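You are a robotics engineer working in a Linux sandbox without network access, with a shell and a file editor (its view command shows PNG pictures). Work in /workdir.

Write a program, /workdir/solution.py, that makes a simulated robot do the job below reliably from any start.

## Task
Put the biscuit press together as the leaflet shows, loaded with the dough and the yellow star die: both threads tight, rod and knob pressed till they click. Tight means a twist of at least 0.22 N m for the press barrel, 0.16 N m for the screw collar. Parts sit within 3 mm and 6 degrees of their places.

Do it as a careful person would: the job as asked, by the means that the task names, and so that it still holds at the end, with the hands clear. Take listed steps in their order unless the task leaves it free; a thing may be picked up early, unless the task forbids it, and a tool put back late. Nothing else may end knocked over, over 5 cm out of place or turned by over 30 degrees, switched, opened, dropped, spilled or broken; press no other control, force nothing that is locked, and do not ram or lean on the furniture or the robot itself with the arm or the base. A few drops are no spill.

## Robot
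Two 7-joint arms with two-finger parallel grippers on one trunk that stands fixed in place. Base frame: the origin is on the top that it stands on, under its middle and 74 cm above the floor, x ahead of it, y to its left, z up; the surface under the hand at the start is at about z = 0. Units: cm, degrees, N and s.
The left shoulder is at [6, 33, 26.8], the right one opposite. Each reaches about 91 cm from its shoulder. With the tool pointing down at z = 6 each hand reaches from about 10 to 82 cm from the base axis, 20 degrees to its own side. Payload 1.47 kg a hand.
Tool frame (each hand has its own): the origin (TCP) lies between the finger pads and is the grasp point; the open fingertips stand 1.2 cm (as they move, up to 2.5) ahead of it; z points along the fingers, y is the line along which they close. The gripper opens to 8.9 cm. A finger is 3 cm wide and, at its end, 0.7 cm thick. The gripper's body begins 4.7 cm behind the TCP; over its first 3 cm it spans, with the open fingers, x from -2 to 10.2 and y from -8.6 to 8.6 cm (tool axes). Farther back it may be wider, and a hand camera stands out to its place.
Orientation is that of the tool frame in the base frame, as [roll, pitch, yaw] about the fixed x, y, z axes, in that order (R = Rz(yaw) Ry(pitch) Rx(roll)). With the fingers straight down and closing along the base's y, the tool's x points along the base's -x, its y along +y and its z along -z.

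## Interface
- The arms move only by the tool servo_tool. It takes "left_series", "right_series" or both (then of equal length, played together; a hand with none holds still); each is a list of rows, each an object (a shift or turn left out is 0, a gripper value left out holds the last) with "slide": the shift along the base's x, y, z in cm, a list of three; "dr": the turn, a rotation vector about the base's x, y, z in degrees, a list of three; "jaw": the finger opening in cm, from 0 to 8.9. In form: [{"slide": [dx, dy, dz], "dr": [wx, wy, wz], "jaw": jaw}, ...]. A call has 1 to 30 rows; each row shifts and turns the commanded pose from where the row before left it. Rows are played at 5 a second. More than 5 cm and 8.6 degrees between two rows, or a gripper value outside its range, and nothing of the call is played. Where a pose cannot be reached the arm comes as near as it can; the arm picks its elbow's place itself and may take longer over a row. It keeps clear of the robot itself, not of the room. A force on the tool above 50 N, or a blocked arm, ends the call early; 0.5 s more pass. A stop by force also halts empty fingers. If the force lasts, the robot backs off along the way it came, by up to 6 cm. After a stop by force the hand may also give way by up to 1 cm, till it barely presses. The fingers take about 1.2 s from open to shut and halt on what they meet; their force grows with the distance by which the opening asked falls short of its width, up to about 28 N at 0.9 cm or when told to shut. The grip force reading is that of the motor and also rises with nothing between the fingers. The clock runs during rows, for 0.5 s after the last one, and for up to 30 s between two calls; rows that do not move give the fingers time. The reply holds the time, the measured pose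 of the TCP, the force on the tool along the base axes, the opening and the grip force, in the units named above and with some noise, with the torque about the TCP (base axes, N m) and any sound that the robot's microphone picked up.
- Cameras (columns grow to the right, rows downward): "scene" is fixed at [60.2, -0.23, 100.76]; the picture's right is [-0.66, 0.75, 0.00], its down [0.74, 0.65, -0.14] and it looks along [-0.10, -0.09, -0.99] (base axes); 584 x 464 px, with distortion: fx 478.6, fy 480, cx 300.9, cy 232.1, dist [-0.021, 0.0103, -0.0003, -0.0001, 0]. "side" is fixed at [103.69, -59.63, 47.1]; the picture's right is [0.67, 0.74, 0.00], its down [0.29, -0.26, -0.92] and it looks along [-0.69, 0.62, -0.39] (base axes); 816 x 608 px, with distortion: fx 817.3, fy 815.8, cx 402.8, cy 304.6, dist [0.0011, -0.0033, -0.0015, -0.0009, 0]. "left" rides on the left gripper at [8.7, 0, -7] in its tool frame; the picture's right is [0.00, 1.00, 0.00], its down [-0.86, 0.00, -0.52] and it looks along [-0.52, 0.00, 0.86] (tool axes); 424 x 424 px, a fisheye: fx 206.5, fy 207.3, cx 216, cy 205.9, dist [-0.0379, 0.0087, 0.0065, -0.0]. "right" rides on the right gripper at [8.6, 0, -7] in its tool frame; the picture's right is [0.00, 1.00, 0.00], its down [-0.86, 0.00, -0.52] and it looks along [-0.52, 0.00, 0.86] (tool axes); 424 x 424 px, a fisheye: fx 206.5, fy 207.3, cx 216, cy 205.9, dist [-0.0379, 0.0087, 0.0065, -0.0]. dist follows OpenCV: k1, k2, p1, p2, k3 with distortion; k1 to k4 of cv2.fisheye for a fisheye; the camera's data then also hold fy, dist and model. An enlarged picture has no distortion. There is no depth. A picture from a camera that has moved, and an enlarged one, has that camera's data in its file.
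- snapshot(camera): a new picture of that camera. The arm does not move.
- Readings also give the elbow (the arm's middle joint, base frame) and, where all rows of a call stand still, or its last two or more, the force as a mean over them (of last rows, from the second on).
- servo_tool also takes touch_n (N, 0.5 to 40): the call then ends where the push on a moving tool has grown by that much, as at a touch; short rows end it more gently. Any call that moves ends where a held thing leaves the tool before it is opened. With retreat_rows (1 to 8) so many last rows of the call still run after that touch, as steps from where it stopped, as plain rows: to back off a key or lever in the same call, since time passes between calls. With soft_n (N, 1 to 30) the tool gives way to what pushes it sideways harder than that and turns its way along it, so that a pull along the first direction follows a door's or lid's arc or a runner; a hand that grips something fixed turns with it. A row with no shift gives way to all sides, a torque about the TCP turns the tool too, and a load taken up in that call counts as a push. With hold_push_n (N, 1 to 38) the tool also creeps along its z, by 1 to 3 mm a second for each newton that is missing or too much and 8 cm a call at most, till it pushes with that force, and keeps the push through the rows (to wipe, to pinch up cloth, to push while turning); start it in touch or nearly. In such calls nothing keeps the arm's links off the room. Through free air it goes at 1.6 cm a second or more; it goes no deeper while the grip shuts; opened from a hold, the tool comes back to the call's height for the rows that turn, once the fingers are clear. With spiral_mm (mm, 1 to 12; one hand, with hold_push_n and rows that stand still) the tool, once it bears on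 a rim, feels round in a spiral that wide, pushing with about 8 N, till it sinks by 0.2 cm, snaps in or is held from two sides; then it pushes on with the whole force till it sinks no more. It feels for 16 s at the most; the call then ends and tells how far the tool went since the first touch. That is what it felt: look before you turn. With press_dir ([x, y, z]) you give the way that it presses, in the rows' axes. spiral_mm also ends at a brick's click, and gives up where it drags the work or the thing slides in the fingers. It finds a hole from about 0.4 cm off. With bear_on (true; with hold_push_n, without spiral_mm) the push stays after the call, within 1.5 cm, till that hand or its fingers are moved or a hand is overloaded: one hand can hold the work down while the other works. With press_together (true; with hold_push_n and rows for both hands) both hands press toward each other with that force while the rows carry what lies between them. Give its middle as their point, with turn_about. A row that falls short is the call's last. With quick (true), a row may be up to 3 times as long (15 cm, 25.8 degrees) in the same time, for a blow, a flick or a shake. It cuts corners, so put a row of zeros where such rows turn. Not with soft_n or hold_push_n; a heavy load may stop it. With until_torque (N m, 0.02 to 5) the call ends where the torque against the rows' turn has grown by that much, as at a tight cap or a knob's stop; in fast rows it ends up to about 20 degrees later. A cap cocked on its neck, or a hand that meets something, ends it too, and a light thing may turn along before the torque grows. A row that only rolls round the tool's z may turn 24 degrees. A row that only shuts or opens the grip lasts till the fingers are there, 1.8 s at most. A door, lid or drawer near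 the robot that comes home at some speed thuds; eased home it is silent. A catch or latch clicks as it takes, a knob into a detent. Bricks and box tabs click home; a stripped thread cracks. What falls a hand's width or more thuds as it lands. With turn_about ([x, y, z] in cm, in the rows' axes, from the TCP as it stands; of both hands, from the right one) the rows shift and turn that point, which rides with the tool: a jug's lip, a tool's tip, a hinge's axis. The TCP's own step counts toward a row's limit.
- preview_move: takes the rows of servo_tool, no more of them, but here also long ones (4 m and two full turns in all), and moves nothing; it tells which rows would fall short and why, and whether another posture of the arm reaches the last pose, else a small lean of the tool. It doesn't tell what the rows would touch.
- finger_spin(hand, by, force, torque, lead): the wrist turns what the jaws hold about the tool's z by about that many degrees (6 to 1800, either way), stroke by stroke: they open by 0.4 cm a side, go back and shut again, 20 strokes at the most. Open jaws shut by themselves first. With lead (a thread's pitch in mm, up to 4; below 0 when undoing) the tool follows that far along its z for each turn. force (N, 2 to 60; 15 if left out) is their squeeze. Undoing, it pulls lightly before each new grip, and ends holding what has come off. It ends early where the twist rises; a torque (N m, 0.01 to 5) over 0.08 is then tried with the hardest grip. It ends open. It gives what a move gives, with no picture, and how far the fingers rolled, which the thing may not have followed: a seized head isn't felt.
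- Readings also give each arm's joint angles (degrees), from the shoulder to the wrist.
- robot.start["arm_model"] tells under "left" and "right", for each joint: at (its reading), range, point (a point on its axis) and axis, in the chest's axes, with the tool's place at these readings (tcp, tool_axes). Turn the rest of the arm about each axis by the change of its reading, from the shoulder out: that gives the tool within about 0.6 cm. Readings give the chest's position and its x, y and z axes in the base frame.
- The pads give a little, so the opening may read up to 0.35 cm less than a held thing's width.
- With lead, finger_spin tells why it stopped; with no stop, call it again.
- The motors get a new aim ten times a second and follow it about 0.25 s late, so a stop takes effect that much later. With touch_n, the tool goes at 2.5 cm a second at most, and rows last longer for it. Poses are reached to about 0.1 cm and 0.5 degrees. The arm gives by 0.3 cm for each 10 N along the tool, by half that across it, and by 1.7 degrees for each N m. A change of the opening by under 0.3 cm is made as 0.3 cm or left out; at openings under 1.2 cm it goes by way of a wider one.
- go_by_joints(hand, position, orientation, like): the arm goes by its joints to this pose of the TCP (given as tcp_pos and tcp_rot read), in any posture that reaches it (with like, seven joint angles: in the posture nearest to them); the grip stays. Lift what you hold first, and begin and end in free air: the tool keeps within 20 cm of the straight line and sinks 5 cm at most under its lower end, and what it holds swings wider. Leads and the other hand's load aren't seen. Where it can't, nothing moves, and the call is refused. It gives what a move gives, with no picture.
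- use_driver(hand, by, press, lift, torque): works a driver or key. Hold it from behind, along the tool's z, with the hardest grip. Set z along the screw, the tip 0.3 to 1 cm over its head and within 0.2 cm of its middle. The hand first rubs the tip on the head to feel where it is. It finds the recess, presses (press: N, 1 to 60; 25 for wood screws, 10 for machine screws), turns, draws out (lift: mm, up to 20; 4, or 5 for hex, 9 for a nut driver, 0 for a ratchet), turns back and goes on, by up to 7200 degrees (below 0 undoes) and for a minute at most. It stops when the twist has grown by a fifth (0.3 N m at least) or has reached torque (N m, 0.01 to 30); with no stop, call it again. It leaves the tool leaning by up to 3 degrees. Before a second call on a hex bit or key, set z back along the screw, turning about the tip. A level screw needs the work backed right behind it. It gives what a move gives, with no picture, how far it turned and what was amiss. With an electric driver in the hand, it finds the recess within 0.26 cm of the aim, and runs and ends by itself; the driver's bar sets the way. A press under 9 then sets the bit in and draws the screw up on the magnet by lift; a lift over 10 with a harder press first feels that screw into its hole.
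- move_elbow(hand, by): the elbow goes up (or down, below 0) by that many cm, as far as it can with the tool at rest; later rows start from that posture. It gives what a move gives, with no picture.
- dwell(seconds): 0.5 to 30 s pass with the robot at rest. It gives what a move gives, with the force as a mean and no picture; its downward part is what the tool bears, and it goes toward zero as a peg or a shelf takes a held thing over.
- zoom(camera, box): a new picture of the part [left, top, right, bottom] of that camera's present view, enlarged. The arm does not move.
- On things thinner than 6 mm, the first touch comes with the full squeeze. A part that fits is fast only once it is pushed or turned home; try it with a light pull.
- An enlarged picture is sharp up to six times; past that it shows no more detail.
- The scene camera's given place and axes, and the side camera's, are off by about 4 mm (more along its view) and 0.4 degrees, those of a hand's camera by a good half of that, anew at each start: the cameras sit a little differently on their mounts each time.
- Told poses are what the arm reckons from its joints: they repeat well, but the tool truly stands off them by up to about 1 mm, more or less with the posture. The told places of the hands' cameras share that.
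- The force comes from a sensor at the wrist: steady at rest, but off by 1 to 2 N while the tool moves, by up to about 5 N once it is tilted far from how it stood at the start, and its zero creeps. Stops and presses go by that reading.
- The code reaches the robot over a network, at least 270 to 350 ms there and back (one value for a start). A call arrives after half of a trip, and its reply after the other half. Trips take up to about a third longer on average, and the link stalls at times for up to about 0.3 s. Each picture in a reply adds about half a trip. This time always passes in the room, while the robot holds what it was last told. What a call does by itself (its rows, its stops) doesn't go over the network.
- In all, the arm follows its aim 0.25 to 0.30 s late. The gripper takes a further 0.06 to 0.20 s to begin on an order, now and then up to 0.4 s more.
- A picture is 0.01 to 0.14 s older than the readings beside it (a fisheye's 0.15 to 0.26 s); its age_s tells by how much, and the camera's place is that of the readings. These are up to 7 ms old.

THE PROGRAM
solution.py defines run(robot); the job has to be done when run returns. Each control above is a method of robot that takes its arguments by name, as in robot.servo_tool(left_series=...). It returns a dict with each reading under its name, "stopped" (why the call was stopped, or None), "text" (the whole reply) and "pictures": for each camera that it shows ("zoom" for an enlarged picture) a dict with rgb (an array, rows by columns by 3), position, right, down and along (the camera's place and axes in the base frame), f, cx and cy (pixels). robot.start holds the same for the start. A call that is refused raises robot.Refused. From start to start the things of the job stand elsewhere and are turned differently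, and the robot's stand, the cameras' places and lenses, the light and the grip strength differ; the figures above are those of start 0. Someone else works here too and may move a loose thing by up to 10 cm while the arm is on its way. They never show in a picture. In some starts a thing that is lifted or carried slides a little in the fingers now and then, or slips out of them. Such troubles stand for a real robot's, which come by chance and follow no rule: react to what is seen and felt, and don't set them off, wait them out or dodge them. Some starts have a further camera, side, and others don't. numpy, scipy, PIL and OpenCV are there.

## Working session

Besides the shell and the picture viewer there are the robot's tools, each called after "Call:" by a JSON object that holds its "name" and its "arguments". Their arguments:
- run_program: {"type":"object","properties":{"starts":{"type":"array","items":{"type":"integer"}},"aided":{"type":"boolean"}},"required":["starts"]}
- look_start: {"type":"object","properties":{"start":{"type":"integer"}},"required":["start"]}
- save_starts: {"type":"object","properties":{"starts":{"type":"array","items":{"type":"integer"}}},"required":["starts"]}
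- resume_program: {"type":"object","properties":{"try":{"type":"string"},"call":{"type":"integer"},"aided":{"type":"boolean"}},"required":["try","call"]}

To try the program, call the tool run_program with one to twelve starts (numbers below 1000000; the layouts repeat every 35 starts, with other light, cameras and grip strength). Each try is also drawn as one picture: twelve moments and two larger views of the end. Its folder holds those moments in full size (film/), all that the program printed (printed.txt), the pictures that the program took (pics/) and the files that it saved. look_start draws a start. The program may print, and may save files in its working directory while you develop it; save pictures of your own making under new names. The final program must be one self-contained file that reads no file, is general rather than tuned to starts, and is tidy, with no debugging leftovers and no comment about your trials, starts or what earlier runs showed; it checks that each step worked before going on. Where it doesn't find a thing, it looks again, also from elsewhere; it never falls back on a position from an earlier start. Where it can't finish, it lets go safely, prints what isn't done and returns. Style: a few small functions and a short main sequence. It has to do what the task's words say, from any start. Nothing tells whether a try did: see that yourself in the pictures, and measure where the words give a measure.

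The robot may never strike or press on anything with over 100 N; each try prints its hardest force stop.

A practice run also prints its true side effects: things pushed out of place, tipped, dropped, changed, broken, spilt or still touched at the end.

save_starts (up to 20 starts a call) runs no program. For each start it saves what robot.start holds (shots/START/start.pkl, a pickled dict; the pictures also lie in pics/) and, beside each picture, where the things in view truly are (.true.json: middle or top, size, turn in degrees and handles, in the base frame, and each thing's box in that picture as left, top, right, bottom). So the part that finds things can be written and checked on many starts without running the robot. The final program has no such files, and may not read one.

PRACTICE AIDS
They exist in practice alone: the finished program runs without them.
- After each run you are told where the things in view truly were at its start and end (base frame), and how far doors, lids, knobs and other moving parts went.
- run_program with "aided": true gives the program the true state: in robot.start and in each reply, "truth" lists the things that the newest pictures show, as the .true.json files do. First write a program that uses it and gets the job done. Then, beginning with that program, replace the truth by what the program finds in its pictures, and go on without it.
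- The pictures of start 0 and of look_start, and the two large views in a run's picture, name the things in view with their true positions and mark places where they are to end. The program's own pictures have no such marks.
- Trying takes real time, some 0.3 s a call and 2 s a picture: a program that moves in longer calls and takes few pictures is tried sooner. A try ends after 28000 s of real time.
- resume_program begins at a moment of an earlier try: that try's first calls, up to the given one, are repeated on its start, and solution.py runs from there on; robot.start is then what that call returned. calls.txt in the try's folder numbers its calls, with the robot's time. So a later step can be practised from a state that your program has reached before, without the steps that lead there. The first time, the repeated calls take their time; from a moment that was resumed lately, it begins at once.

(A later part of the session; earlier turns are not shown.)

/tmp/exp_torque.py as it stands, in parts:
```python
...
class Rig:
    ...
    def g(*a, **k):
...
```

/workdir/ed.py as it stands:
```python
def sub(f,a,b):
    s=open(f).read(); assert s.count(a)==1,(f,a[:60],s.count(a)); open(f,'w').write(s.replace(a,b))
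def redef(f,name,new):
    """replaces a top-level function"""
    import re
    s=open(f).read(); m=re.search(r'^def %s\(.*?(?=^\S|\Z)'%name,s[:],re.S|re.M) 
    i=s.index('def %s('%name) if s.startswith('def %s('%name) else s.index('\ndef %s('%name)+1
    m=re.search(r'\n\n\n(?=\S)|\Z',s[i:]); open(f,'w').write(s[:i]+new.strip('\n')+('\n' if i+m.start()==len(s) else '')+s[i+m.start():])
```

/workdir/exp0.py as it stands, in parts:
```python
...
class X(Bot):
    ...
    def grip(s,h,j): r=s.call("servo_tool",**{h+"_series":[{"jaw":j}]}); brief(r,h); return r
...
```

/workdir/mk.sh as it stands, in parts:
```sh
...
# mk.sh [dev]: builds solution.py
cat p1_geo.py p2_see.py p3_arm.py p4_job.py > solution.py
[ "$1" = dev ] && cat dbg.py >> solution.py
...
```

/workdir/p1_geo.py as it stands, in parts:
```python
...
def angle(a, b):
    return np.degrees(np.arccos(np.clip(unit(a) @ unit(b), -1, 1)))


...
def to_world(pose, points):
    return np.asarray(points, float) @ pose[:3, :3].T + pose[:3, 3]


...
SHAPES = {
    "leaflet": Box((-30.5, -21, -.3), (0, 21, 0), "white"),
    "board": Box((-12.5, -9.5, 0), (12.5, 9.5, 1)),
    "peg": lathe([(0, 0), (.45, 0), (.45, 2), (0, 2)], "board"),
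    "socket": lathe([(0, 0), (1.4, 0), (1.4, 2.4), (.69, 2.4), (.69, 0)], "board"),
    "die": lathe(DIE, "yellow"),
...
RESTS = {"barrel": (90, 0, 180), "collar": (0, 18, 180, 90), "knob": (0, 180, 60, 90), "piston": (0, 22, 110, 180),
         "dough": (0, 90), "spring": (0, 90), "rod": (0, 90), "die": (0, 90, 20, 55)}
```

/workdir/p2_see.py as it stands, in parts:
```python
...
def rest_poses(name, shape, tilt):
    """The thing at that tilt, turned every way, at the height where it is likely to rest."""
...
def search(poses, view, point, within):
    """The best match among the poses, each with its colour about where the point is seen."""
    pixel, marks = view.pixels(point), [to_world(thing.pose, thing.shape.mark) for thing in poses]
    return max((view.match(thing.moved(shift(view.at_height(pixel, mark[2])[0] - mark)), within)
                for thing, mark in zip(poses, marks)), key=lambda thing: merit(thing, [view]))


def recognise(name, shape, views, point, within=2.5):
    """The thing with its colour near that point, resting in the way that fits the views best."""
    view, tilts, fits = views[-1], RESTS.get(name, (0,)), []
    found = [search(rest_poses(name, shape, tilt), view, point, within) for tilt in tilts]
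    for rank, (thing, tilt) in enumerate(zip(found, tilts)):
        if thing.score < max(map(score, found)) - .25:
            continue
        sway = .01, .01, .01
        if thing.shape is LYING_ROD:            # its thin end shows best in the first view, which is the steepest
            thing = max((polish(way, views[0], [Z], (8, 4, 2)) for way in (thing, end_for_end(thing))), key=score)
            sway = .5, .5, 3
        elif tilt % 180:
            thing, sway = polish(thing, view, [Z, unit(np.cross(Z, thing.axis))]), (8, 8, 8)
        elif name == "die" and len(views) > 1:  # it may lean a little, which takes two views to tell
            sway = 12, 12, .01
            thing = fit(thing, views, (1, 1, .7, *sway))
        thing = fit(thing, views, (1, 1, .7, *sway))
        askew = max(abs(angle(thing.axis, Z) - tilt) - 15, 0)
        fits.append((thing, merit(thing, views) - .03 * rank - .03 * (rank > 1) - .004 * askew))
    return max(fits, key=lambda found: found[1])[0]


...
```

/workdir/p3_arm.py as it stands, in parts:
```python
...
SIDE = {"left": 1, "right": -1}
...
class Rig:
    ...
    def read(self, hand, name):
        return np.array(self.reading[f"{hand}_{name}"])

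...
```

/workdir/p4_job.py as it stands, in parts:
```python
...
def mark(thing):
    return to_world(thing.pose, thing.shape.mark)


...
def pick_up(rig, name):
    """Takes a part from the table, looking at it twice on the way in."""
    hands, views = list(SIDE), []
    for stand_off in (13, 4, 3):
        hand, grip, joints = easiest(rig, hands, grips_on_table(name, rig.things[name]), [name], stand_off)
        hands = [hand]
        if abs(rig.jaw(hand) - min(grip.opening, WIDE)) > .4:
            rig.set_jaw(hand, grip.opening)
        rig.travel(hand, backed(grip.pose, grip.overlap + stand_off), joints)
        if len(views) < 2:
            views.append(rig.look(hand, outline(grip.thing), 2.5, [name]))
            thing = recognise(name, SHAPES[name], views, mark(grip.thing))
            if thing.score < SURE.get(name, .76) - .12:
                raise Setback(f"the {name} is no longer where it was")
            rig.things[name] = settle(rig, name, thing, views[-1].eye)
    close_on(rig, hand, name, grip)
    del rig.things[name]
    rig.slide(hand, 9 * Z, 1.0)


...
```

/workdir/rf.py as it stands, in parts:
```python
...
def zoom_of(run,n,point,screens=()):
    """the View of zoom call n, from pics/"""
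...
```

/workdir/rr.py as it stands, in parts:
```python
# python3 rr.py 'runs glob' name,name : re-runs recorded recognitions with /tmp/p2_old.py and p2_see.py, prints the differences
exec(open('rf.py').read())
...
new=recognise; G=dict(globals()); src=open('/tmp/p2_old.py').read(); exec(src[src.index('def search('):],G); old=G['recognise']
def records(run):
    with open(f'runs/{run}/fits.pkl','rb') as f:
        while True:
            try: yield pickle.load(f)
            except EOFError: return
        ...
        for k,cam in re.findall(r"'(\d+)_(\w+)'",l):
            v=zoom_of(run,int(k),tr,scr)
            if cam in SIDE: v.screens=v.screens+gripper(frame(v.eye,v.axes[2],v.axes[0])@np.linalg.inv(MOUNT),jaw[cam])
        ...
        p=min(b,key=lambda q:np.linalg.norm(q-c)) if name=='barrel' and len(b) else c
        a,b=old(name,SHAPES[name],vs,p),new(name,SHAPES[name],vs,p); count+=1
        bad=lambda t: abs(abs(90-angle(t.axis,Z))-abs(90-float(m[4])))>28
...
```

```bash
cd /workdir && cat > /tmp/c.py <<'E'
from ed import *
f='p2_see.py'
sub(f,'def recognise(name, shape, views, point, within=2.5):','def recognise(name, shape, views, point, guesses=()):')
sub(f,'''    view, tilts, fits = views[-1], RESTS.get(name, (0,)), []
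    found = [search(rest_poses(name, shape, tilt), view, point, within) for tilt in tilts]
''','''    view, tilts, found, fits = views[-1], RESTS.get(name, (0,)), [], []
    for tilt in tilts:
        alike = [guess for guess in guesses if tilt % 180 and abs(angle(guess.axis, Z) - tilt) < 15]
        found.append(search(rest_poses(name, shape, tilt) + alike, view, point, 2.5))
''')
sub('p4_job.py','recognise(name, SHAPES[name], views, mark(grip.thing))','recognise(name, SHAPES[name], views, mark(grip.thing), [rig.things[name]])')
s=open('rr.py').read()
s=s.replace("count=0\n","count=0; last={}\n").replace("a,b=old(name,SHAPES[name],vs,p),new(name,SHAPES[name],vs,p); count+=1",
"""g=[last[name]] if cam in SIDE and name in last else []
        if g: p=to_world(g[0].pose,g[0].shape.mark)
        a,b=old(name,SHAPES[name],vs,p),new(name,SHAPES[name],vs,p,g); count+=1; last[name]=b""").replace("v=zoom_of(run,int(k),tr,scr)","v=zoom_of(run,int(k),np.array(re.search(r'foot \\[([^\\]]*)',l)[1].split(),float),scr)")
open('rr.py','w').write(s)
E
python3 - < /tmp/c.py; awk 'length>120' p2_see.py p4_job.py
(timeout 570 python3 rr.py '054_*' spring,barrel,piston > /tmp/p1.txt 2>&1 & timeout 570 python3 rr.py '053_*' spring,barrel,piston > /tmp/p2.txt 2>&1; wait); cat /tmp/p1.txt; echo; cat /tmp/p2.txt
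```

```text
(14) 210 503 spring left tt 90 | 0.92 tilt 87 err 0.5 | 0.91 tilt 91 err 2.0
210 507 spring left tt 90 | 0.82 tilt 104 err 0.3 | 0.85 tilt 86 err 0.3
(21) (12) 213 64 barrel right tt 90 | 0.58 tilt 88 err 8.6 | 0.85 tilt 89 err 0.5
(13) (12) (12) (15) 219 67 barrel right tt 90 | 0.74 tilt 90 err 0.4 | 0.63 tilt 90 err 8.9
(14) (12) (24) 225 15 spring scene tt 0 | 0.84 tilt 56 err 1.6 | 0.76 tilt 0 err 0.6
225 65 barrel right tt 90 | 0.66 tilt 88 err 8.7 | 0.74 tilt 91 err 0.3
225 68 barrel right tt 90 | 0.64 tilt 93 err 0.1 | 0.64 tilt 88 err 8.7
225 79 barrel right tt 90 | 0.66 tilt 89 err 8.7 | 0.72 tilt 91 err 0.3
225 512 spring scene tt 0 | 0.80 tilt 59 err 1.6 | 0.76 tilt 0 err 0.6
(22) (15) 
176 512 spring left tt 90 | 0.69 tilt 96 err 0.6 | 0.72 tilt 65 err 0.8
(13) (21) 182 64 barrel right tt 90 | 0.70 tilt 88 err 9.2 | 0.89 tilt 89 err 0.2
(12) (12) 188 10 barrel scene tt 90 | 0.56 tilt 0 err 45.2 | 0.56 tilt 0 err 45.2
(14) 189 512 spring left tt 90 | 0.03 tilt 0 err 3.8 | 0.03 tilt 0 err 3.8
189 518 spring left tt 90 | 0.00 tilt 0 err 3.8 | 0.00 tilt 0 err 3.8
189 520 spring left tt 90 | 0.00 tilt 0 err 3.8 | 0.00 tilt 0 err 3.8
(13) 192 10 barrel scene tt 90 | 0.50 tilt 89 err 48.7 | 0.52 tilt 0 err 51.4
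192 68 barrel right tt 90 | 0.77 tilt 86 err 0.3 | 0.89 tilt 89 err 0.1
(13) 193 67 barrel scene tt 90 | 0.62 tilt 0 err 56.1 | 0.62 tilt 0 err 56.1
(15) 194 514 spring left tt 90 | 0.62 tilt 94 err 0.8 | 0.59 tilt 93 err 0.7
(12) 196 10 barrel scene tt 90 | 0.55 tilt 0 err 30.0 | 0.55 tilt 0 err 30.0
(13) (12) 198 315 piston left tt 22 | 0.96 tilt 154 err 0.6 | 0.94 tilt 22 err 0.2
(17) 
```

```bash
cd /workdir && (timeout 570 python3 rr.py '054_*' knob,collar,dough,die,rod > /tmp/p1.txt 2>&1 & timeout 570 python3 rr.py '053_*' knob,collar,dough,die,rod > /tmp/p2.txt 2>&1; wait); cat /tmp/p1.txt; echo; cat /tmp/p2.txt
```

```text
193 13 dough scene tt 0 | 0.62 tilt 108 err 45.5 | 0.62 tilt 108 err 45.5
193 15 dough scene tt 0 | 0.49 tilt 86 err 43.3 | 0.49 tilt 86 err 43.3
193 83 dough scene tt 0 | 0.64 tilt 106 err 45.5 | 0.64 tilt 106 err 45.5
193 134 dough scene tt 0 | 0.64 tilt 106 err 45.5 | 0.64 tilt 106 err 45.5
193 136 dough scene tt 0 | 0.50 tilt 85 err 43.4 | 0.50 tilt 85 err 43.4
193 239 dough scene tt 0 | 0.65 tilt 108 err 45.5 | 0.65 tilt 108 err 45.5
(29) (19) (24) (23) (19) (21) (19) (20) (21) 224 293 rod scene tt 0 | 0.32 tilt 0 err 0.7 | 0.32 tilt 90 err 5.8
(21) (19) (19) 
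176 304 rod scene tt 0 | 0.81 tilt 90 err 9.7 | 0.81 tilt 90 err 9.7
176 308 rod left tt 0 | 0.82 tilt 90 err 9.8 | 0.82 tilt 90 err 9.8
(23) (18) (18) (21) 188 289 rod scene tt 0 | 0.47 tilt 90 err 28.6 | 0.47 tilt 90 err 28.6
188 290 rod scene tt 0 | 0.49 tilt 90 err 29.4 | 0.49 tilt 90 err 29.4
188 291 rod scene tt 0 | 0.49 tilt 90 err 63.9 | 0.49 tilt 90 err 63.9
(28) (18) (20) 193 11 dough scene tt 0 | 0.64 tilt 106 err 45.5 | 0.64 tilt 106 err 45.5
193 13 dough scene tt 0 | 0.49 tilt 85 err 43.4 | 0.49 tilt 85 err 43.4
193 68 dough scene tt 0 | 0.65 tilt 107 err 45.5 | 0.65 tilt 107 err 45.5
193 123 dough scene tt 0 | 0.65 tilt 107 err 45.5 | 0.65 tilt 107 err 45.5
193 230 dough scene tt 0 | 0.64 tilt 107 err 45.5 | 0.64 tilt 107 err 45.5
(24) (18) (18) (18) (21) 
```

```bash
cd /workdir && ls && cat mk.sh && wc -l p1_geo.py p2_see.py p3_arm.py p4_job.py dbg.py solution.py && cat sm.sh lg.sh
```

```text
__pycache__
base0.py
cal.py
dbg.py
dev.py
ed.py
exp.py
exp0.py
exp2.py
exp3.py
exp4.py
exp5.py
exp_torque.py
fm.py
kin0.py
lg.sh
mk.sh
mkexp.sh
mkres.sh
mont.py
om.py
p1_geo.py
p2_see.py
p3_arm.py
p4_job.py
pics
plan.py
rev0.py
rf.py
rr.py
runs
shots
sim.py
sm.sh
sol_v1.py
sol_v2.py
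sol_v3.py
sol_v4.py
solution.py
st5.py
start0
t1.py
v
vt.py
#!/bin/sh
# mk.sh [dev]: builds solution.py
cat p1_geo.py p2_see.py p3_arm.py p4_job.py > solution.py
[ "$1" = dev ] && cat dbg.py >> solution.py
python3 -m py_compile solution.py
   225 p1_geo.py
   294 p2_see.py
   337 p3_arm.py
   764 p4_job.py
    99 dbg.py
  1611 solution.py
  3330 total
#!/bin/sh
# sm.sh RUNPREFIX: one summary block per start
for d in runs/$1_*; do echo "== $d $(tail -1 $d/log.txt)"; grep "SETBACK\|seen_in\|> poke\|> put_down\|> find_from\|Error\|HEARD\|leant\|> tip_out" $d/log.txt | grep -v "HEARD snap" | sed 's/ q \[[^]]*\]//; s/  */ /g; s/ seen_in_place -> sc//; s/foot \[ *[-0-9.]* *[-0-9.]* */z/; s/ *\] tilt /,/; s/ [0-9.]*s$//; s/.* HEARD/HEARD/; s/0\././' | cut -c1-110 | tr '\n' ';'; echo; done
#!/bin/sh
# lg.sh RUN FROM TO [width]: compact log between call numbers
awk -v a=$2 -v b=$3 '{n=substr($1,2)+0} n>=a && n<=b' runs/$1/log.txt | sed 's/ q \[[^]]*\]//; s/  */ /g; s/\[ /[/g; s/stopped in row//; s/the force on the tool changed.*/TOUCH/; s/the torque grew.*/TORQUE/; s/true tilt/tt/; s/(right hand)://; s/(left hand)://' | grep -v "easiest\|free_swing" | cut -c1-${4:-150}
```

```bash
cd /workdir && cat p4_job.py
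```

```text
# ---------------------------------------------------------------- finding things

SURE = {"spring": .55, "rod": .58, "dough": .7, "press": .63}   # the least match that tells a thing from others
MIDDLE = np.array([42.0, 0, 0])
SLIDING = (2, 2, .01, .01, .01, .01)            # how loosely a thing is fitted that can only have slid on the table


def find_fixtures(rig):
    """The leaflet and the two boards; where one camera does not show them all, the next is asked."""
    leaflets, boards = [], []
    for camera in sorted(rig.cameras, key=["scene", "side", "left", "right"].index):
        view = rig.look(camera, MIDDLE, 100)
        leaflets = leaflets or [thing for thing in find_flat("leaflet", view) if thing.score > .45]
        for board in find_flat("board", view):
            if board.score > .45 and all(np.linalg.norm(board.foot - other.foot) > 15 for other in boards):
                boards.append(board)
        if leaflets and len(boards) > 1:
            return leaflets[0], boards[:2]
    raise Setback("the leaflet and the two boards were not all found")


def map_room(rig, view):
    """Notes what stays put: the leaflet on its stand, the boards with their fittings, and the wall."""
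    leaflet, boards = find_fixtures(rig)
    board = max(boards, key=lambda thing: thing.foot[1]).pose
    rig.wall = max(rig.wall, view.at_height(view.table_top(), 0)[:, 1].max())
    rig.floors += [Thing(Box((-12.8, -9.8, -1), (12.8, 9.8, 1)), thing.pose) for thing in boards]
    rig.fixtures = [leaflet, Thing(Box((-20, -21, 0), (-5, 21, 1)), leaflet.pose @ turn(-60.5 * Y)),
                    Thing(Box((-50, rig.wall, 0), (90, 99, 150)), np.eye(4)),
                    Thing(SHAPES["peg"], board @ shift([-8, -4, 1])),
                    Thing(SHAPES["socket"], board @ shift([-8, 5, 1]))]
    rig.things["rod"] = Thing(STANDING_ROD, rig.fixtures[-1].pose)


def floor_under(rig, points):
    """The height of the table or board under each point."""
    points = np.atleast_2d(points) * [1, 1, 0] + Z / 2
    return (np.min([floor.distance(points) for floor in rig.floors], axis=0) < -.3).astype(int)


def settle(rig, name, thing, eye):
    """The thing moved along the line of sight till it rests on the table or a board; a die may lie higher."""
    ends = [thing.foot, 2 * thing.middle - thing.foot]
    if name in ("spring", "rod") and abs(thing.axis[2]) < .5 and np.ptp(floor_under(rig, ends)) == 0:
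        thing = thing.moved(swing(thing.axis, thing.axis * [1, 1, 0], thing.middle))
    flat_die = "die" in name and angle(thing.axis, Z) < 9
    if flat_die:
        thing = thing.moved(swing(thing.axis, Z, thing.middle))
    points, sight = outline(thing, .3), thing.middle - eye
    lowest = points[:, 2].min()
    level = floor_under(rig, points[points[:, 2] < lowest + .3].mean(0))[0]
    on_peg = any(np.linalg.norm((peg.foot - thing.middle)[:2]) < 1.8 for peg in rig.fixtures[5:])
    if flat_die and lowest > (.9 if on_peg else 1.5):
        tops = [outline(other)[:, 2].max() for other in rig.loose([name])
                if np.linalg.norm((other.middle - thing.middle)[:2]) < other.shape.radius]
        level = max([2 * level, *(top for top in tops if abs(top - lowest) < 1.2)])
    return thing.moved(shift(sight / sight[2] * (level - lowest)))


def mark(thing):
    return to_world(thing.pose, thing.shape.mark)


def find(rig, name, shape, camera, view):
    """Looks closely at the thing's last place and at each patch of its colour; gives the thing or None."""
    places, found = [mark(rig.things[name])] if name in rig.things else [], []
    patches = blobs(view, shape, 6, rig.loose([name]) + view.screens + [rig.body(hand) for hand in SIDE])
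    poses = [pose for tilt in RESTS.get(name, (0,))[:2] for pose in rest_poses(name, shape, tilt)]
    rough = sorted((search(poses, view, point, 2.5) for point in patches), key=score, reverse=True)
    for point in places + [mark(thing) for thing in rough[:3] if thing.score > .35]:
        close = rig.look(camera, point, 2 * shape.reach + 2, [name])
        found.append(settle(rig, name, recognise(name, shape, [close], point), close.eye))
        if found[-1].score > max(SURE.get(name, .76) + .05, .75):
            break
    return max((thing for thing in found if thing.score > SURE.get(name, .76)), key=score, default=None)


def find_from_elsewhere(rig, name, shape):
    """Goes over the table with the hands' cameras; gives the thing or None."""
    for hand in SIDE:
        for x, y in ((42, 34), (56, 34), (56, 12), (42, 12)):
            point = np.array([x, SIDE[hand] * y, 0])
            rig.travel(hand, frame([x, np.clip(point[1], -50, rig.wall - 15), 32], -Z, X))
            thing = find(rig, name, shape, hand, rig.look(hand, point, 17, [name]))
            if thing:
                break
        rig.park(hand)
        if thing:
            return thing
    return None


def locate(rig, name, shape, view, needed):
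    """Notes where a thing is now. If it is needed, the hands' cameras help out, and take over when setbacks recur."""
    doubted = needed and name != "press" and rig.setbacks % 3 == 2
    thing = None if doubted else find(rig, name, shape, "scene", view)
    if thing is None and needed:
        thing = find_from_elsewhere(rig, name, shape)
    if thing:
        rig.things[name] = thing
    return thing


def true_up(rig):
    """Learns how far the scene camera is off, from where the hands' cameras see the press."""
    press = rig.things["press"]
    seen = [fit(press, [rig.look(hand, outline(press), 4, ["press"])], SLIDING, 2.5) for hand in SIDE]
    offsets = [thing.foot - press.foot for thing in seen if thing.score > .6]
    rig.drift = np.mean(offsets or [np.zeros(3)], axis=0)
    rig.things = {name: thing.moved(shift(rig.drift)) for name, thing in rig.things.items()}
    rig.floors = [thing.moved(shift(rig.drift)) for thing in rig.floors]
    rig.fixtures = [thing.moved(shift(rig.drift)) for thing in rig.fixtures]


def survey(rig, *needed):
    """Brings the map of the table up to date, and makes sure of the things that are needed next."""
    for hand in SIDE:
        rig.park(hand)
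    first = not rig.fixtures
    view = rig.look("scene", MIDDLE, 100, list(rig.things))
    if first:
        map_room(rig, view)
        view.screens = view.screens + rig.masks()
    taken = [*rig.built, *(name for name, _ in rig.held.values())]
    shapes = {name: SHAPES[name] for name in ["blue die", "pink die", *PARTS] if name not in taken}
    for name, shape in {"press": stack(rig.built), **shapes}.items():
        known = rig.things.get(name)
        if name in needed or known is None or view.match(known, .8).score < .55:
            if not locate(rig, name, shape, view, first or name in needed) and name in needed:
                raise Setback(f"the {name} was not found")
    if first:
        dies = [thing for name, thing in rig.things.items() if "die" in name]
        rig.fixtures += [Thing(SHAPES["peg"], shift(die.foot * [1, 1, 0])) for die in dies]
        true_up(rig)


# ---------------------------------------------------------------- taking a part

# width, tip: what the fingers close on at the part's top, and how high on it their tips then stand.
# girth, low: the same for the middle of a grip that leaves the top free for the other hand.
# meets, drop, seat: the height of its foot as it first meets the press, as it is let go, and as it then sits.
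# shows: the least match that it gives when it is in the press.
Part = namedtuple("Part", "width tip girth low meets drop seat shows")
PARTS = {
    "die": Part(5.0, -.2, 5.0, .35, 4.4, 3.4, 1.4, .4),
    "barrel": Part(5.0, 8.5, 5.0, 4.0, 3.4, 2.85, 2.85, .55),
    "dough": Part(4.1, 4.6, 4.1, 1.5, 12.6, 8.0, 2.1, .3),
    "piston": Part(2.0, 2.4, 4.3, .6, 12.6, 10.2, 8.3, .45),
    "rod": Part(1.0, 3.9, 1.0, 1.5, 12.2, 10.35, 10.35, .3),
    "collar": Part(5.8, .8, 5.8, .9, 19.45, 13.5, 11.95, .55),
    "spring": Part(1.9, 3.5, 1.9, 1.2, 20.85, 13.7, 13.7, .5),
    "knob": Part(4.0, 1.4, 4.0, 2.1, 20.85, 19.6, 19.6, .55),
}
EITHER_WAY_UP, CLICKS = ("die", "dough", "spring"), ("rod", "knob")
SLACK = 2.6                                     # how much wider than a part the fingers come at it
# overlap: how far the part reaches in between the fingers; opening: how wide they are on the way in.
Grip = namedtuple("Grip", "cost thing pose width overlap opening")


def grip_pose(thing, height, azimuth, lean, depth, width):
    """The tool with its tips that far past a point on the axis; it leans to its camera's side."""
    return (frame(thing.foot, thing.axis, Z + .01 * X) @ turn(azimuth * Z) @ shift(height * Z) @ turn(lean * Y)
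            @ frame((fingertip(width) - depth) * Z, -Z, X))


def backed(pose, by):
    return pose @ shift(-by * Z)


def top_grips(name, thing, leans=(0,), rises=(0,)):
    part = PARTS[name]
    return [Grip(abs(lean) / 10 + 6 * rise, thing, grip_pose(thing, part.tip + rise, azimuth, lean, 0, part.width),
                 part.width, SHAPES[name].height - part.tip, part.width + SLACK)
            for azimuth, lean, rise in product(range(0, 360, 15), leans, rises)]


def side_grips(name, thing):
    """Grips from above across a lying or upturned part, best those that leave its top free."""
    part, shape, grips = PARTS[name], SHAPES[name], []
    heights = [part.low, *np.arange(2, shape.height - 1.7, 2.2)]
    for azimuth, lean, sign in product(range(0, 360, 15), (70, 90, 110, 130, 155, 180), (1, -1)):
        pose = grip_pose(thing, 0, azimuth, sign * lean, 0, part.girth)
        for height, depth, corner in product(heights, (1.1, .7, .4), (0, .8)) if pose[2, 2] < -.7 else ():
            cost = 5 - depth + corner + .8 * abs(height - part.low) + lean / 100 + (lean < 90)
            if corner == 0 or abs(pose[2, 0]) > .25:
                placed = shift(height * thing.axis) @ pose @ shift([corner * np.sign(pose[2, 0]), 0, depth])
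                grips.append(Grip(cost, thing, placed, part.girth, depth + shape.radius, part.girth + SLACK))
    return grips


def room(rig, grip, things):
    """How much room the gripper has as it comes in open and then shuts."""
    wide = gripper_points(min(grip.opening, WIDE))
    points = to_world(grip.pose, np.vstack([gripper_points(grip.width), wide, wide[::3] - 3 * Z, wide[::3] - 7 * Z]))
    over = clearance(points, rig.floors)
    return min(clearance(points, things), max(6 * over, over), 1.5)


def effort(rig, hand, pose):
    """How awkward the pose is for that hand; after setbacks, chance has a greater say."""
    turning, across = turn_between(rig.pose(hand), pose), backed(pose, 25)[1, 3] - 25 * SIDE[hand]
    return np.linalg.norm(turning) / 150 + abs(across) / 60 + CHANCE.uniform(0, .05 + .5 * rig.setbacks)


def easiest(rig, hands, grips, without, stand_off):
    """The best of the grips that a hand can reach, with that hand and its joints at the stand-off.

    A cramped grip is the last resort: for a look from afar, and more and more after setbacks.
    """
    things, least, best = rig.fixtures + rig.loose(without), np.inf, None
    need = .1 - .1 * rig.setbacks - (stand_off > 3)
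    options = [(grip.cost + effort(rig, hand, grip.pose), hand, grip) for grip in grips for hand in hands]
    for cost, hand, grip in sorted(options, key=lambda option: option[0]):
        gap = room(rig, grip, things) if cost + .6 < least else need
        cost += 1 / (gap + .1) if gap > .1 else 25 * (1 - gap)
        if gap > need and cost < least:
            way = [backed(grip.pose, grip.overlap + stand_off), grip.pose]
            joints = rig.posture(hand, way, rig.around(hand, without))
            if joints is not None:
                least, best = cost, (hand, grip, joints)
    if best is None:
        raise Setback("there is no room for a grip")
    return best


def grips_on_table(name, thing):
    ways = [thing] + [end_for_end(thing)] * (name in EITHER_WAY_UP)
    choice = {"rises": (0, .33)} if name == "die" else {"leans": (0, 20, -20)}
    return [grip._replace(cost=grip.cost + angle(grip.pose[:3, 2], -Z) / 60 + narrower, opening=grip.opening - narrower)
            for way in ways for grip in top_grips(name, way, **choice) + side_grips(name, way)
            for narrower in (0, 1.4) if grip.pose[2, 2] < -.7]


def in_jaws(rig, hand, thing):
    """The thing in the tool's frame, as the shut fingers centre it."""
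    thing = thing.moved(np.linalg.inv(rig.pose(hand)))
    return thing.moved(shift(-thing.middle[1] * Y) @ swing(thing.axis, thing.axis * [1, 0, 1], thing.middle))


def refit(thing, views):
    """A held part as the views show it: near where it should be, unless it has clearly slid."""
    if thing.shape is SHAPES["rod"]:            # too faint to be told from its background when searched for widely
        return fit(thing, views, (.2, .2, .01, .01, .01, .01), .3)
    return max(fit(thing, views, (.5, .5, 1, 5, 5, 5), .4), fit(thing, views, (1, 1, 1, 9, 9, 9), 1.5),
               key=lambda found: found.score - .12 * np.linalg.norm(found.middle - thing.middle))


def close_on(rig, hand, name, grip):
    rig.feel(hand, grip.pose, .4, touch_n=6)
    if np.linalg.norm((grip.pose - rig.pose(hand))[:3, 3]) > .4:
        raise Setback(f"the fingers were stopped short of the {name}")
    for jaw in (grip.width + .4, grip.width - .6) if name == "dough" else (0,):
        rig.set_jaw(hand, jaw)
    rig.call("dwell", seconds=1)
    if not grip.width - .8 < rig.jaw(hand) < grip.width + .4:
        raise Setback(f"the fingers missed the {name}")
    rig.held[hand] = name, in_jaws(rig, hand, Thing(SHAPES[name], grip.thing.pose))


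def pick_up(rig, name):
    """Takes a part from the table, looking at it twice on the way in."""
    hands, views = list(SIDE), []
    for stand_off in (13, 4, 3):
        hand, grip, joints = easiest(rig, hands, grips_on_table(name, rig.things[name]), [name], stand_off)
        hands = [hand]
        if abs(rig.jaw(hand) - min(grip.opening, WIDE)) > .4:
            rig.set_jaw(hand, grip.opening)
        rig.travel(hand, backed(grip.pose, grip.overlap + stand_off), joints)
        if len(views) < 2:
            views.append(rig.look(hand, outline(grip.thing), 2.5, [name]))
            thing = recognise(name, SHAPES[name], views, mark(grip.thing), [rig.things[name]])
            if thing.score < SURE.get(name, .76) - .12:
                raise Setback(f"the {name} is no longer where it was")
            rig.things[name] = settle(rig, name, thing, views[-1].eye)
    close_on(rig, hand, name, grip)
    del rig.things[name]
    rig.slide(hand, 9 * Z, 1.0)


def put_down(rig, hand):
    """Sets what the hand holds on a free, even stretch of the table or a board."""
    (name, load), things, places = rig.held[hand], rig.fixtures + rig.loose(()), []
    for azimuth in range(0, 360, 45):
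        pose = frame(0 * Z, -Z, heading(azimuth))
        axis = load.moved(pose).axis
        pose = swing(axis, axis * (Z if abs(axis[2]) > .85 else 1 - Z), 0 * Z) @ pose
< truncated lines 289-439 >
...(hand, over_press(rig, hand), 1.0)
    raise Setback(f"the {name} did not come into line")


def lower(rig, hand, name):
    """Feels the part down into its place; where it catches on a rim, tries beside, most along the fingers' width."""
    part, above, height = PARTS[name], over_press(rig, hand), rig.things["press"].shape.height + 2
    spacing, count, beyond = (.16, 45, .9) if name == "rod" else (.075, 16, .3)
    spots = [spacing * np.sqrt(k) * heading(137.5 * k + 50 * rig.setbacks) for k in range(count)]
    for spot in (spot for spot in spots if abs(spot @ above[:3, 1]) < .33):
        rig.move(hand, shift(spot + Z * (part.meets + .6 - height)) @ above, .5, touch_n=5)
        met = rig.feel(hand, shift(spot + Z * (part.drop - beyond - height)) @ above, .12, touch_n=4)
        foot, beside = rig.load(hand).foot[2], name == "rod" and not met
        if name == "die" or foot < max((part.meets + part.drop) / 2, part.drop + .5) and not beside:
            return                              # the die is dropped in from where the fingers meet the rim
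        rig.slide(hand, Z * max(part.meets + .6 - foot, .5))
        if beside:
            raise Setback("the rod went past the piston's socket")
    raise Setback(f"the {name} caught on the way in")


def clicked(rig, name):
    return name not in CLICKS or "snap" in rig.sounds


def press_down(rig, hand, name):
    """Presses the part till it clicks: the rod briskly, since a lasting load dents the dough, the knob by degrees."""
    start = rig.pose(hand)
    for k in range(2 if name == "rod" else 25):
        sunk = start[2, 3] - rig.pose(hand)[2, 3]
        if clicked(rig, name) or rig.read(hand, "ft_force")[2] > 40 or sunk > 2:
            return
        jab = 1.9 + .3 * k + .05 * rig.setbacks
        depths = (0, 0, jab, jab, .6) if name == "rod" else (sunk + .25,)
        rig.follow(hand, [shift(-depth * Z) @ start for depth in depths])


def build(rig, name, height):
    """Notes that the part now sits at that height in the press, or with None that it is not there."""
    rig.built = {part: z for part, z in {**rig.built, name: height}.items() if z is not None}
    rig.things["press"] = Thing(stack(rig.built), rig.things["press"].pose)


def put_in(rig, hand, name):
    """Lowers the part into the press and lets go, once it is seen that the press is still under it."""
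    rig.sounds = ""
    try:
        line_up(rig, hand, name)
        lower(rig, hand, name)
    except Setback:
        if hand not in rig.held and np.linalg.norm((rig.pose(hand)[:3, 3] - rig.things["press"].foot)[:2]) < 2.5:
            build(rig, name, PARTS[name].seat)  # it fell over the press, so that is where to look first
        raise
    press = rig.things["press"]
    seen = fit(press, [rig.look(OTHER[hand], outline(press), 2, ["press"])], (1, 1, 1, .5, .5, .5), 1)
    if seen.score < .45:
        raise Setback("the press is no longer under the part")
    press_down(rig, hand, name)
    if name == "rod" and not clicked(rig, name):
        rig.slide(hand, 6 * Z, 1.0)
        raise Setback("the rod did not click")
    rig.slide(hand, Z * (.05 + .06 * max(rig.read(hand, "ft_force")[2], 0)))
    rig.let_go(hand)
    build(rig, name, PARTS[name].seat)
    rig.slide(hand, Z * (rig.things["press"].shape.height + 5.5 - rig.pose(hand)[2, 3]))


def poke(rig, hand, name):
    """Pushes on the part with the shut fingertips, till it clicks if it should; tells whether it is down."""
    top = rig.things["press"].foot + Z * (rig.built[name] + SHAPES[name].height + fingertip(0))
    above = frame(top * [1, 1, 0] + Z * (rig.things["press"].shape.height + 6), -Z, X)
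    rig.set_jaw(hand, 0)
    rig.travel(hand, above)
    rig.feel(hand, frame(top - .3 * Z, -Z, X), .15, touch_n=5)
    down = rig.pose(hand)[2, 3] < top[2] + .35
    press_down(rig, hand, name)
    rig.move(hand, above, 1.0)
    return down


def seen_in_place(rig, hand, name):
    """The part as that hand's camera sees it, in the frame of the rest of the press."""
    press, height = rig.things["press"], rig.built[name]
    watch(rig, hand, press.foot + press.shape.height * Z, (70, 60) if name == "dough" else (30, 42))
    view = rig.look(hand, outline(press), 3, ["press"])
    rest = Thing(stack({part: z for part, z in rig.built.items() if part != name}), press.pose)
    cover = [Thing(SHAPES[name], press.pose @ shift(height * Z))] * (name not in ("die", "dough", "piston"))
    screens, view.screens = view.screens, view.screens + cover
    rest = fit(rest, [view], (1, 1, .3, .5, .5, .5), 1.5)
    if rest.score < .5:
        raise Setback("the press is no longer where it was")
    solid = (rest.shape.colours != "glass") | (name == "dough")
    view.screens = screens + [Thing(Round(rest.shape.stretches[solid], rest.shape.colours[solid]), rest.pose)]
    thing = fit(Thing(SHAPES[name], rest.pose @ shift(height * Z)), [view], (.1, .1, 1, 4, 4, 4), .8)
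    return thing.moved(np.linalg.inv(rest.pose))


def tip_out(rig):
    """Tips the ring, off to a free side, till a die that is wedged in it falls out; stands it up again."""
    hand = steady(rig, "barrel")
    place, rolls = rig.pose(hand), np.arange(0, 200, 7).clip(0, 165)
    for height, azimuth, way in product((6, 9), range(0, 360, 30), (1, -1)):
        poses = [shift(height * Z + min(roll / 7, 10) * heading(azimuth)) @ place @ turn(way * roll * Z)
                 for roll in rolls]
        if rig.can_follow(hand, poses, rig.around(hand, ["press"])):
            rig.feel(hand, poses[0], .5)
            rig.follow(hand, poses + poses[::-1], touch_n=8)
            rig.feel(hand, poses[0], 1.0)
            rig.feel(hand, place, .2, touch_n=6)
            break
    rig.set_jaw(hand, WIDE)
    rig.back_off(hand, 9)


def check(rig, name):
    """Makes sure that the part sits as it should, looking from both sides and pushing it home if need be."""
    hand, seen = min(SIDE, key=lambda hand: -rig.pose(hand)[2, 2]), False
    for _ in range(3):
        rig.park(OTHER[hand])
        thing = seen_in_place(rig, hand, name)
        if thing.score > PARTS[name].shows:
            seen = True
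            sits = abs(thing.foot[2] - rig.built[name]) < (1 if name == "dough" else .45) and angle(thing.axis, Z) < 6
            if name == "die" or name not in (*THREADS, "dough") and not (sits and clicked(rig, name)):
                sits = poke(rig, OTHER[hand], name)
            if sits and clicked(rig, name):
                return
        hand = OTHER[hand]
    if name == "die" and seen:
        survey(rig, "press")
        tip_out(rig)
    elif not (clicked(rig, name) if name == "rod" else seen):
        build(rig, name, None)
    raise Setback(f"the {name} is not seen in its place")


# ---------------------------------------------------------------- screwing

# home: the part's height when tight; torque: what it is tightened to, in N m.
# held: height, lean, depth and width of the grip that holds the press; turned: of the grip on the part.
Thread = namedtuple("Thread", "home torque held turned")
THREADS = {"barrel": Thread(2.1, .4, (3.2, -65, .75, 5.8), (8.0, 45, .9, 5.0)),
           "collar": Thread(11.2, .3, (5.8, -70, .9, 5.0), (.9, 35, 1.0, 5.8))}
PITCH = .3


def turning_pose(rig, name, azimuth):
    height, *rest = THREADS[name].turned
    return grip_pose(rig.things["press"], rig.built.get(name, 0) + height, azimuth, *rest)


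def steady(rig, name):
    """Takes hold of the press from the side; tells with which hand."""
    hands, (height, lean, depth, width) = list(SIDE), THREADS[name].held
    things, azimuths = rig.fixtures + rig.loose(["press"]), np.arange(0, 360, 10)
    gaps = [clearance(to_world(turning_pose(rig, name, a), gripper_points(WIDE)), things) for a in azimuths]
    blocked = np.less(gaps, 1)
    costs = [2 * abs(heading(a)[0]) + blocked @ np.cos(np.radians(azimuths - a)).clip(0) ** 3 for a in azimuths]
    for stand_off in (8, 2.5):
        press = rig.things["press"]
        grips = [Grip(cost, press, grip_pose(press, height, azimuth, lean, depth, width), width, 4, WIDE)
                 for cost, azimuth in zip(costs, azimuths)]
        hand, grip, joints = easiest(rig, hands, grips, ["press"], stand_off)
        hands = [hand]
        rig.set_jaw(hand, WIDE)
        rig.travel(hand, backed(grip.pose, grip.overlap + stand_off), joints)
        view = rig.look(hand, outline(press), 2.5, ["press"])
        press = fit(press, [view], SLIDING, 2.0)
        if press.score < .55:
            raise Setback("the press is no longer where it was")
        rig.things["press"] = press
    pose = shift(press.foot - grip.thing.foot) @ grip.pose
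    rig.move(hand, backed(pose, 5))
    rig.move(hand, pose, .4, touch_n=6)
    rig.set_jaw(hand, 0)
    if abs(rig.jaw(hand) - width) > .4:
        raise Setback("the fingers missed the press")
    sideways = rig.pose(hand)[:3, 1]
    rig.things["press"] = press.moved(shift(sideways * (sideways @ (rig.pose(hand)[:3, 3] - press.foot)) * [1, 1, 0]))
    return hand


def free_swing(rig, hand, name, middle):
    """The azimuths between which the hand can swing round the part, and joints to come in at the middle."""
    things, pose = rig.around(hand, ["press"]), turning_pose(rig, name, middle)
    start, ends = rig.posture(hand, [backed(pose, 11), pose], things), [middle, middle]
    for k, step in enumerate((10, -10) if start is not None and rig.gap(hand, start, things) > 2.5 else ()):
        joints = start
        for azimuth in middle + step * np.arange(7):
            joints = rig.arms[hand].inverse(turning_pose(rig, name, azimuth), joints)
            if (joints is None or not Arm.at_ease(joints) or abs(joints[6]) > 125
                    or rig.arm_gap(hand, joints, things) < 2 or rig.gap(hand, joints, things) < .8):
                break
            ends[k] = azimuth
    return ends[0], middle, ends[1], start


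def short_of(rig, hand, name, azimuth):
    """How many degrees the hand has still to turn clockwise to reach that azimuth."""
    return turn_between(turning_pose(rig, name, azimuth), rig.pose(hand))[2]


def swing_round(rig, hand, name, end, step, **options):
    """Swings the hand round the press, by that many degrees a row."""
    way = short_of(rig, hand, name, end)
    azimuths = np.linspace(end + way, end, 2 + int(abs(way) / step))[1:]
    rig.follow(hand, [turning_pose(rig, name, azimuth) for azimuth in azimuths], **options)


def twist(rig, holder, rest):
    """The clockwise torque about the press's axis that the holding hand bears, beyond its rest."""
    force, torque = rig.wrench(holder) - rest
    return -torque[2] - np.cross(rig.pose(holder)[:3, 3] - rig.things["press"].foot, force)[2] / 100


def snug(rig, hand, name, last, rest):
    """Turns on degree by degree while the thread resists; tells whether it came tight."""
    for step in range(int(min(short_of(rig, hand, name, last), 30))):
        rig.move(hand, turn(-Z, rig.things["press"].foot) @ rig.pose(hand))
        torque = twist(rig, OTHER[hand], rest)
        if torque > THREADS[name].torque or step > 2 and torque < .08:
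            return torque > THREADS[name].torque
    return False


def stroke(rig, hand, name, last, gently):
    """Grips the part, turns it on till the swing ends or it is tight, and lets go; tells if it is tight."""
    thread, rest = THREADS[name], rig.wrench(OTHER[hand])
    rig.set_jaw(hand, 0)
    if abs(rig.jaw(hand) - thread.turned[-1]) > .4:
        raise Setback(f"the fingers missed the {name}")
    tight = gently and snug(rig, hand, name, last, rest)
    for _ in range(8):
        way = short_of(rig, hand, name, last)
        if tight or way < 3:
            break
        swing_round(rig, hand, name, last, 2.5, until_torque=.22)
        rig.built[name] = max(thread.home, rig.built[name] - PITCH * (way - short_of(rig, hand, name, last)) / 360)
        tight = snug(rig, hand, name, last, rest)
    rig.set_jaw(hand, thread.turned[-1] + 1.6)
    return tight


def tighten(rig, name):
    """One hand holds the press while the other screws the part down, till it is tight twice running."""
    holder = steady(rig, name)
    hand, (x, y, _), tight = OTHER[holder], rig.pose(holder)[:3, 2], 0
    rig.set_jaw(hand, THREADS[name].turned[-1] + 1.6)
    opposite = np.degrees(np.arctan2(y, x))
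    swings = [free_swing(rig, hand, name, opposite + off) for off in sorted(range(-80, 81, 20), key=abs)]
    first, middle, last, joints = max(swings, key=lambda swing: swing[0] - swing[2])
    if first - last < 30:
        raise Setback(f"there is no room to turn the {name}")
    rig.travel(hand, backed(turning_pose(rig, name, middle), 11), joints)
    rig.move(hand, turning_pose(rig, name, middle), .5, touch_n=6)
    for _ in range(int(2000 / (first - last))):
        swing_round(rig, hand, name, (first + last) / 2 if tight else first, 6)
        tight = tight + 1 if stroke(rig, hand, name, last, tight > 0) else 0
        if tight == 2:
            break
    swing_round(rig, hand, name, middle, 6)
    rig.back_off(hand, 11)
    rig.set_jaw(holder, WIDE)
    rig.back_off(holder, 9)
    if tight < 2:
        raise Setback(f"the {name} did not come tight")
    build(rig, name, THREADS[name].home)


# ---------------------------------------------------------------- the job

ATTEMPTS = 9


def recover(rig, keep):
    """Draws both hands back from the work; a part in the fingers is kept or put down."""
    rig.call("dwell", seconds=1)
    for hand in SIDE:
        if hand not in rig.held:
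            rig.set_jaw(hand, rig.jaw(hand) + 2)
    for hand in sorted(SIDE, key=lambda hand: -rig.pose(hand)[2, 3]):
        if rig.gap(hand, rig.read(hand, "joint angles"), rig.around(hand)) < 2.5 and rig.pose(hand)[2, 3] < 30:
            rig.feel(hand, backed(rig.pose(hand), 10), 1.0, touch_n=15)
    for hand in list(rig.held) * (not keep):
        rig.park(OTHER[hand])
        put_down(rig, hand)


def do_step(rig, name):
    survey(rig, "press", name)
    if name not in rig.built:
        put_in(rig, fetch(rig, name), name)
    check(rig, name)
    if name in THREADS:
        survey(rig, "press")
        tighten(rig, name)
        check(rig, name)


def went_well(action, *arguments):
    try:
        action(*arguments)
    except (Setback, ValueError, cv2.error) as setback:
        print(f"Setback: {setback}.")
        return False
    return True


def persist(rig, name):
    """Tries a step till it is done; tells whether it is."""
    for rig.setbacks in range(ATTEMPTS):
        if went_well(do_step, rig, name):
            return True
        any(went_well(recover, rig, rig.setbacks % 3 < 2) for _ in range(2))
    return False


def run(robot):
    rig, left = Rig(robot), list(PARTS)
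    while left and persist(rig, left[0]):
        left.pop(0)
    for hand in list(rig.held):
        went_well(put_down, rig, hand)
    for hand in SIDE:
        went_well(rig.park, hand)
    print(f"Not done: {', '.join(left)}." if left else "The press is together.")
```

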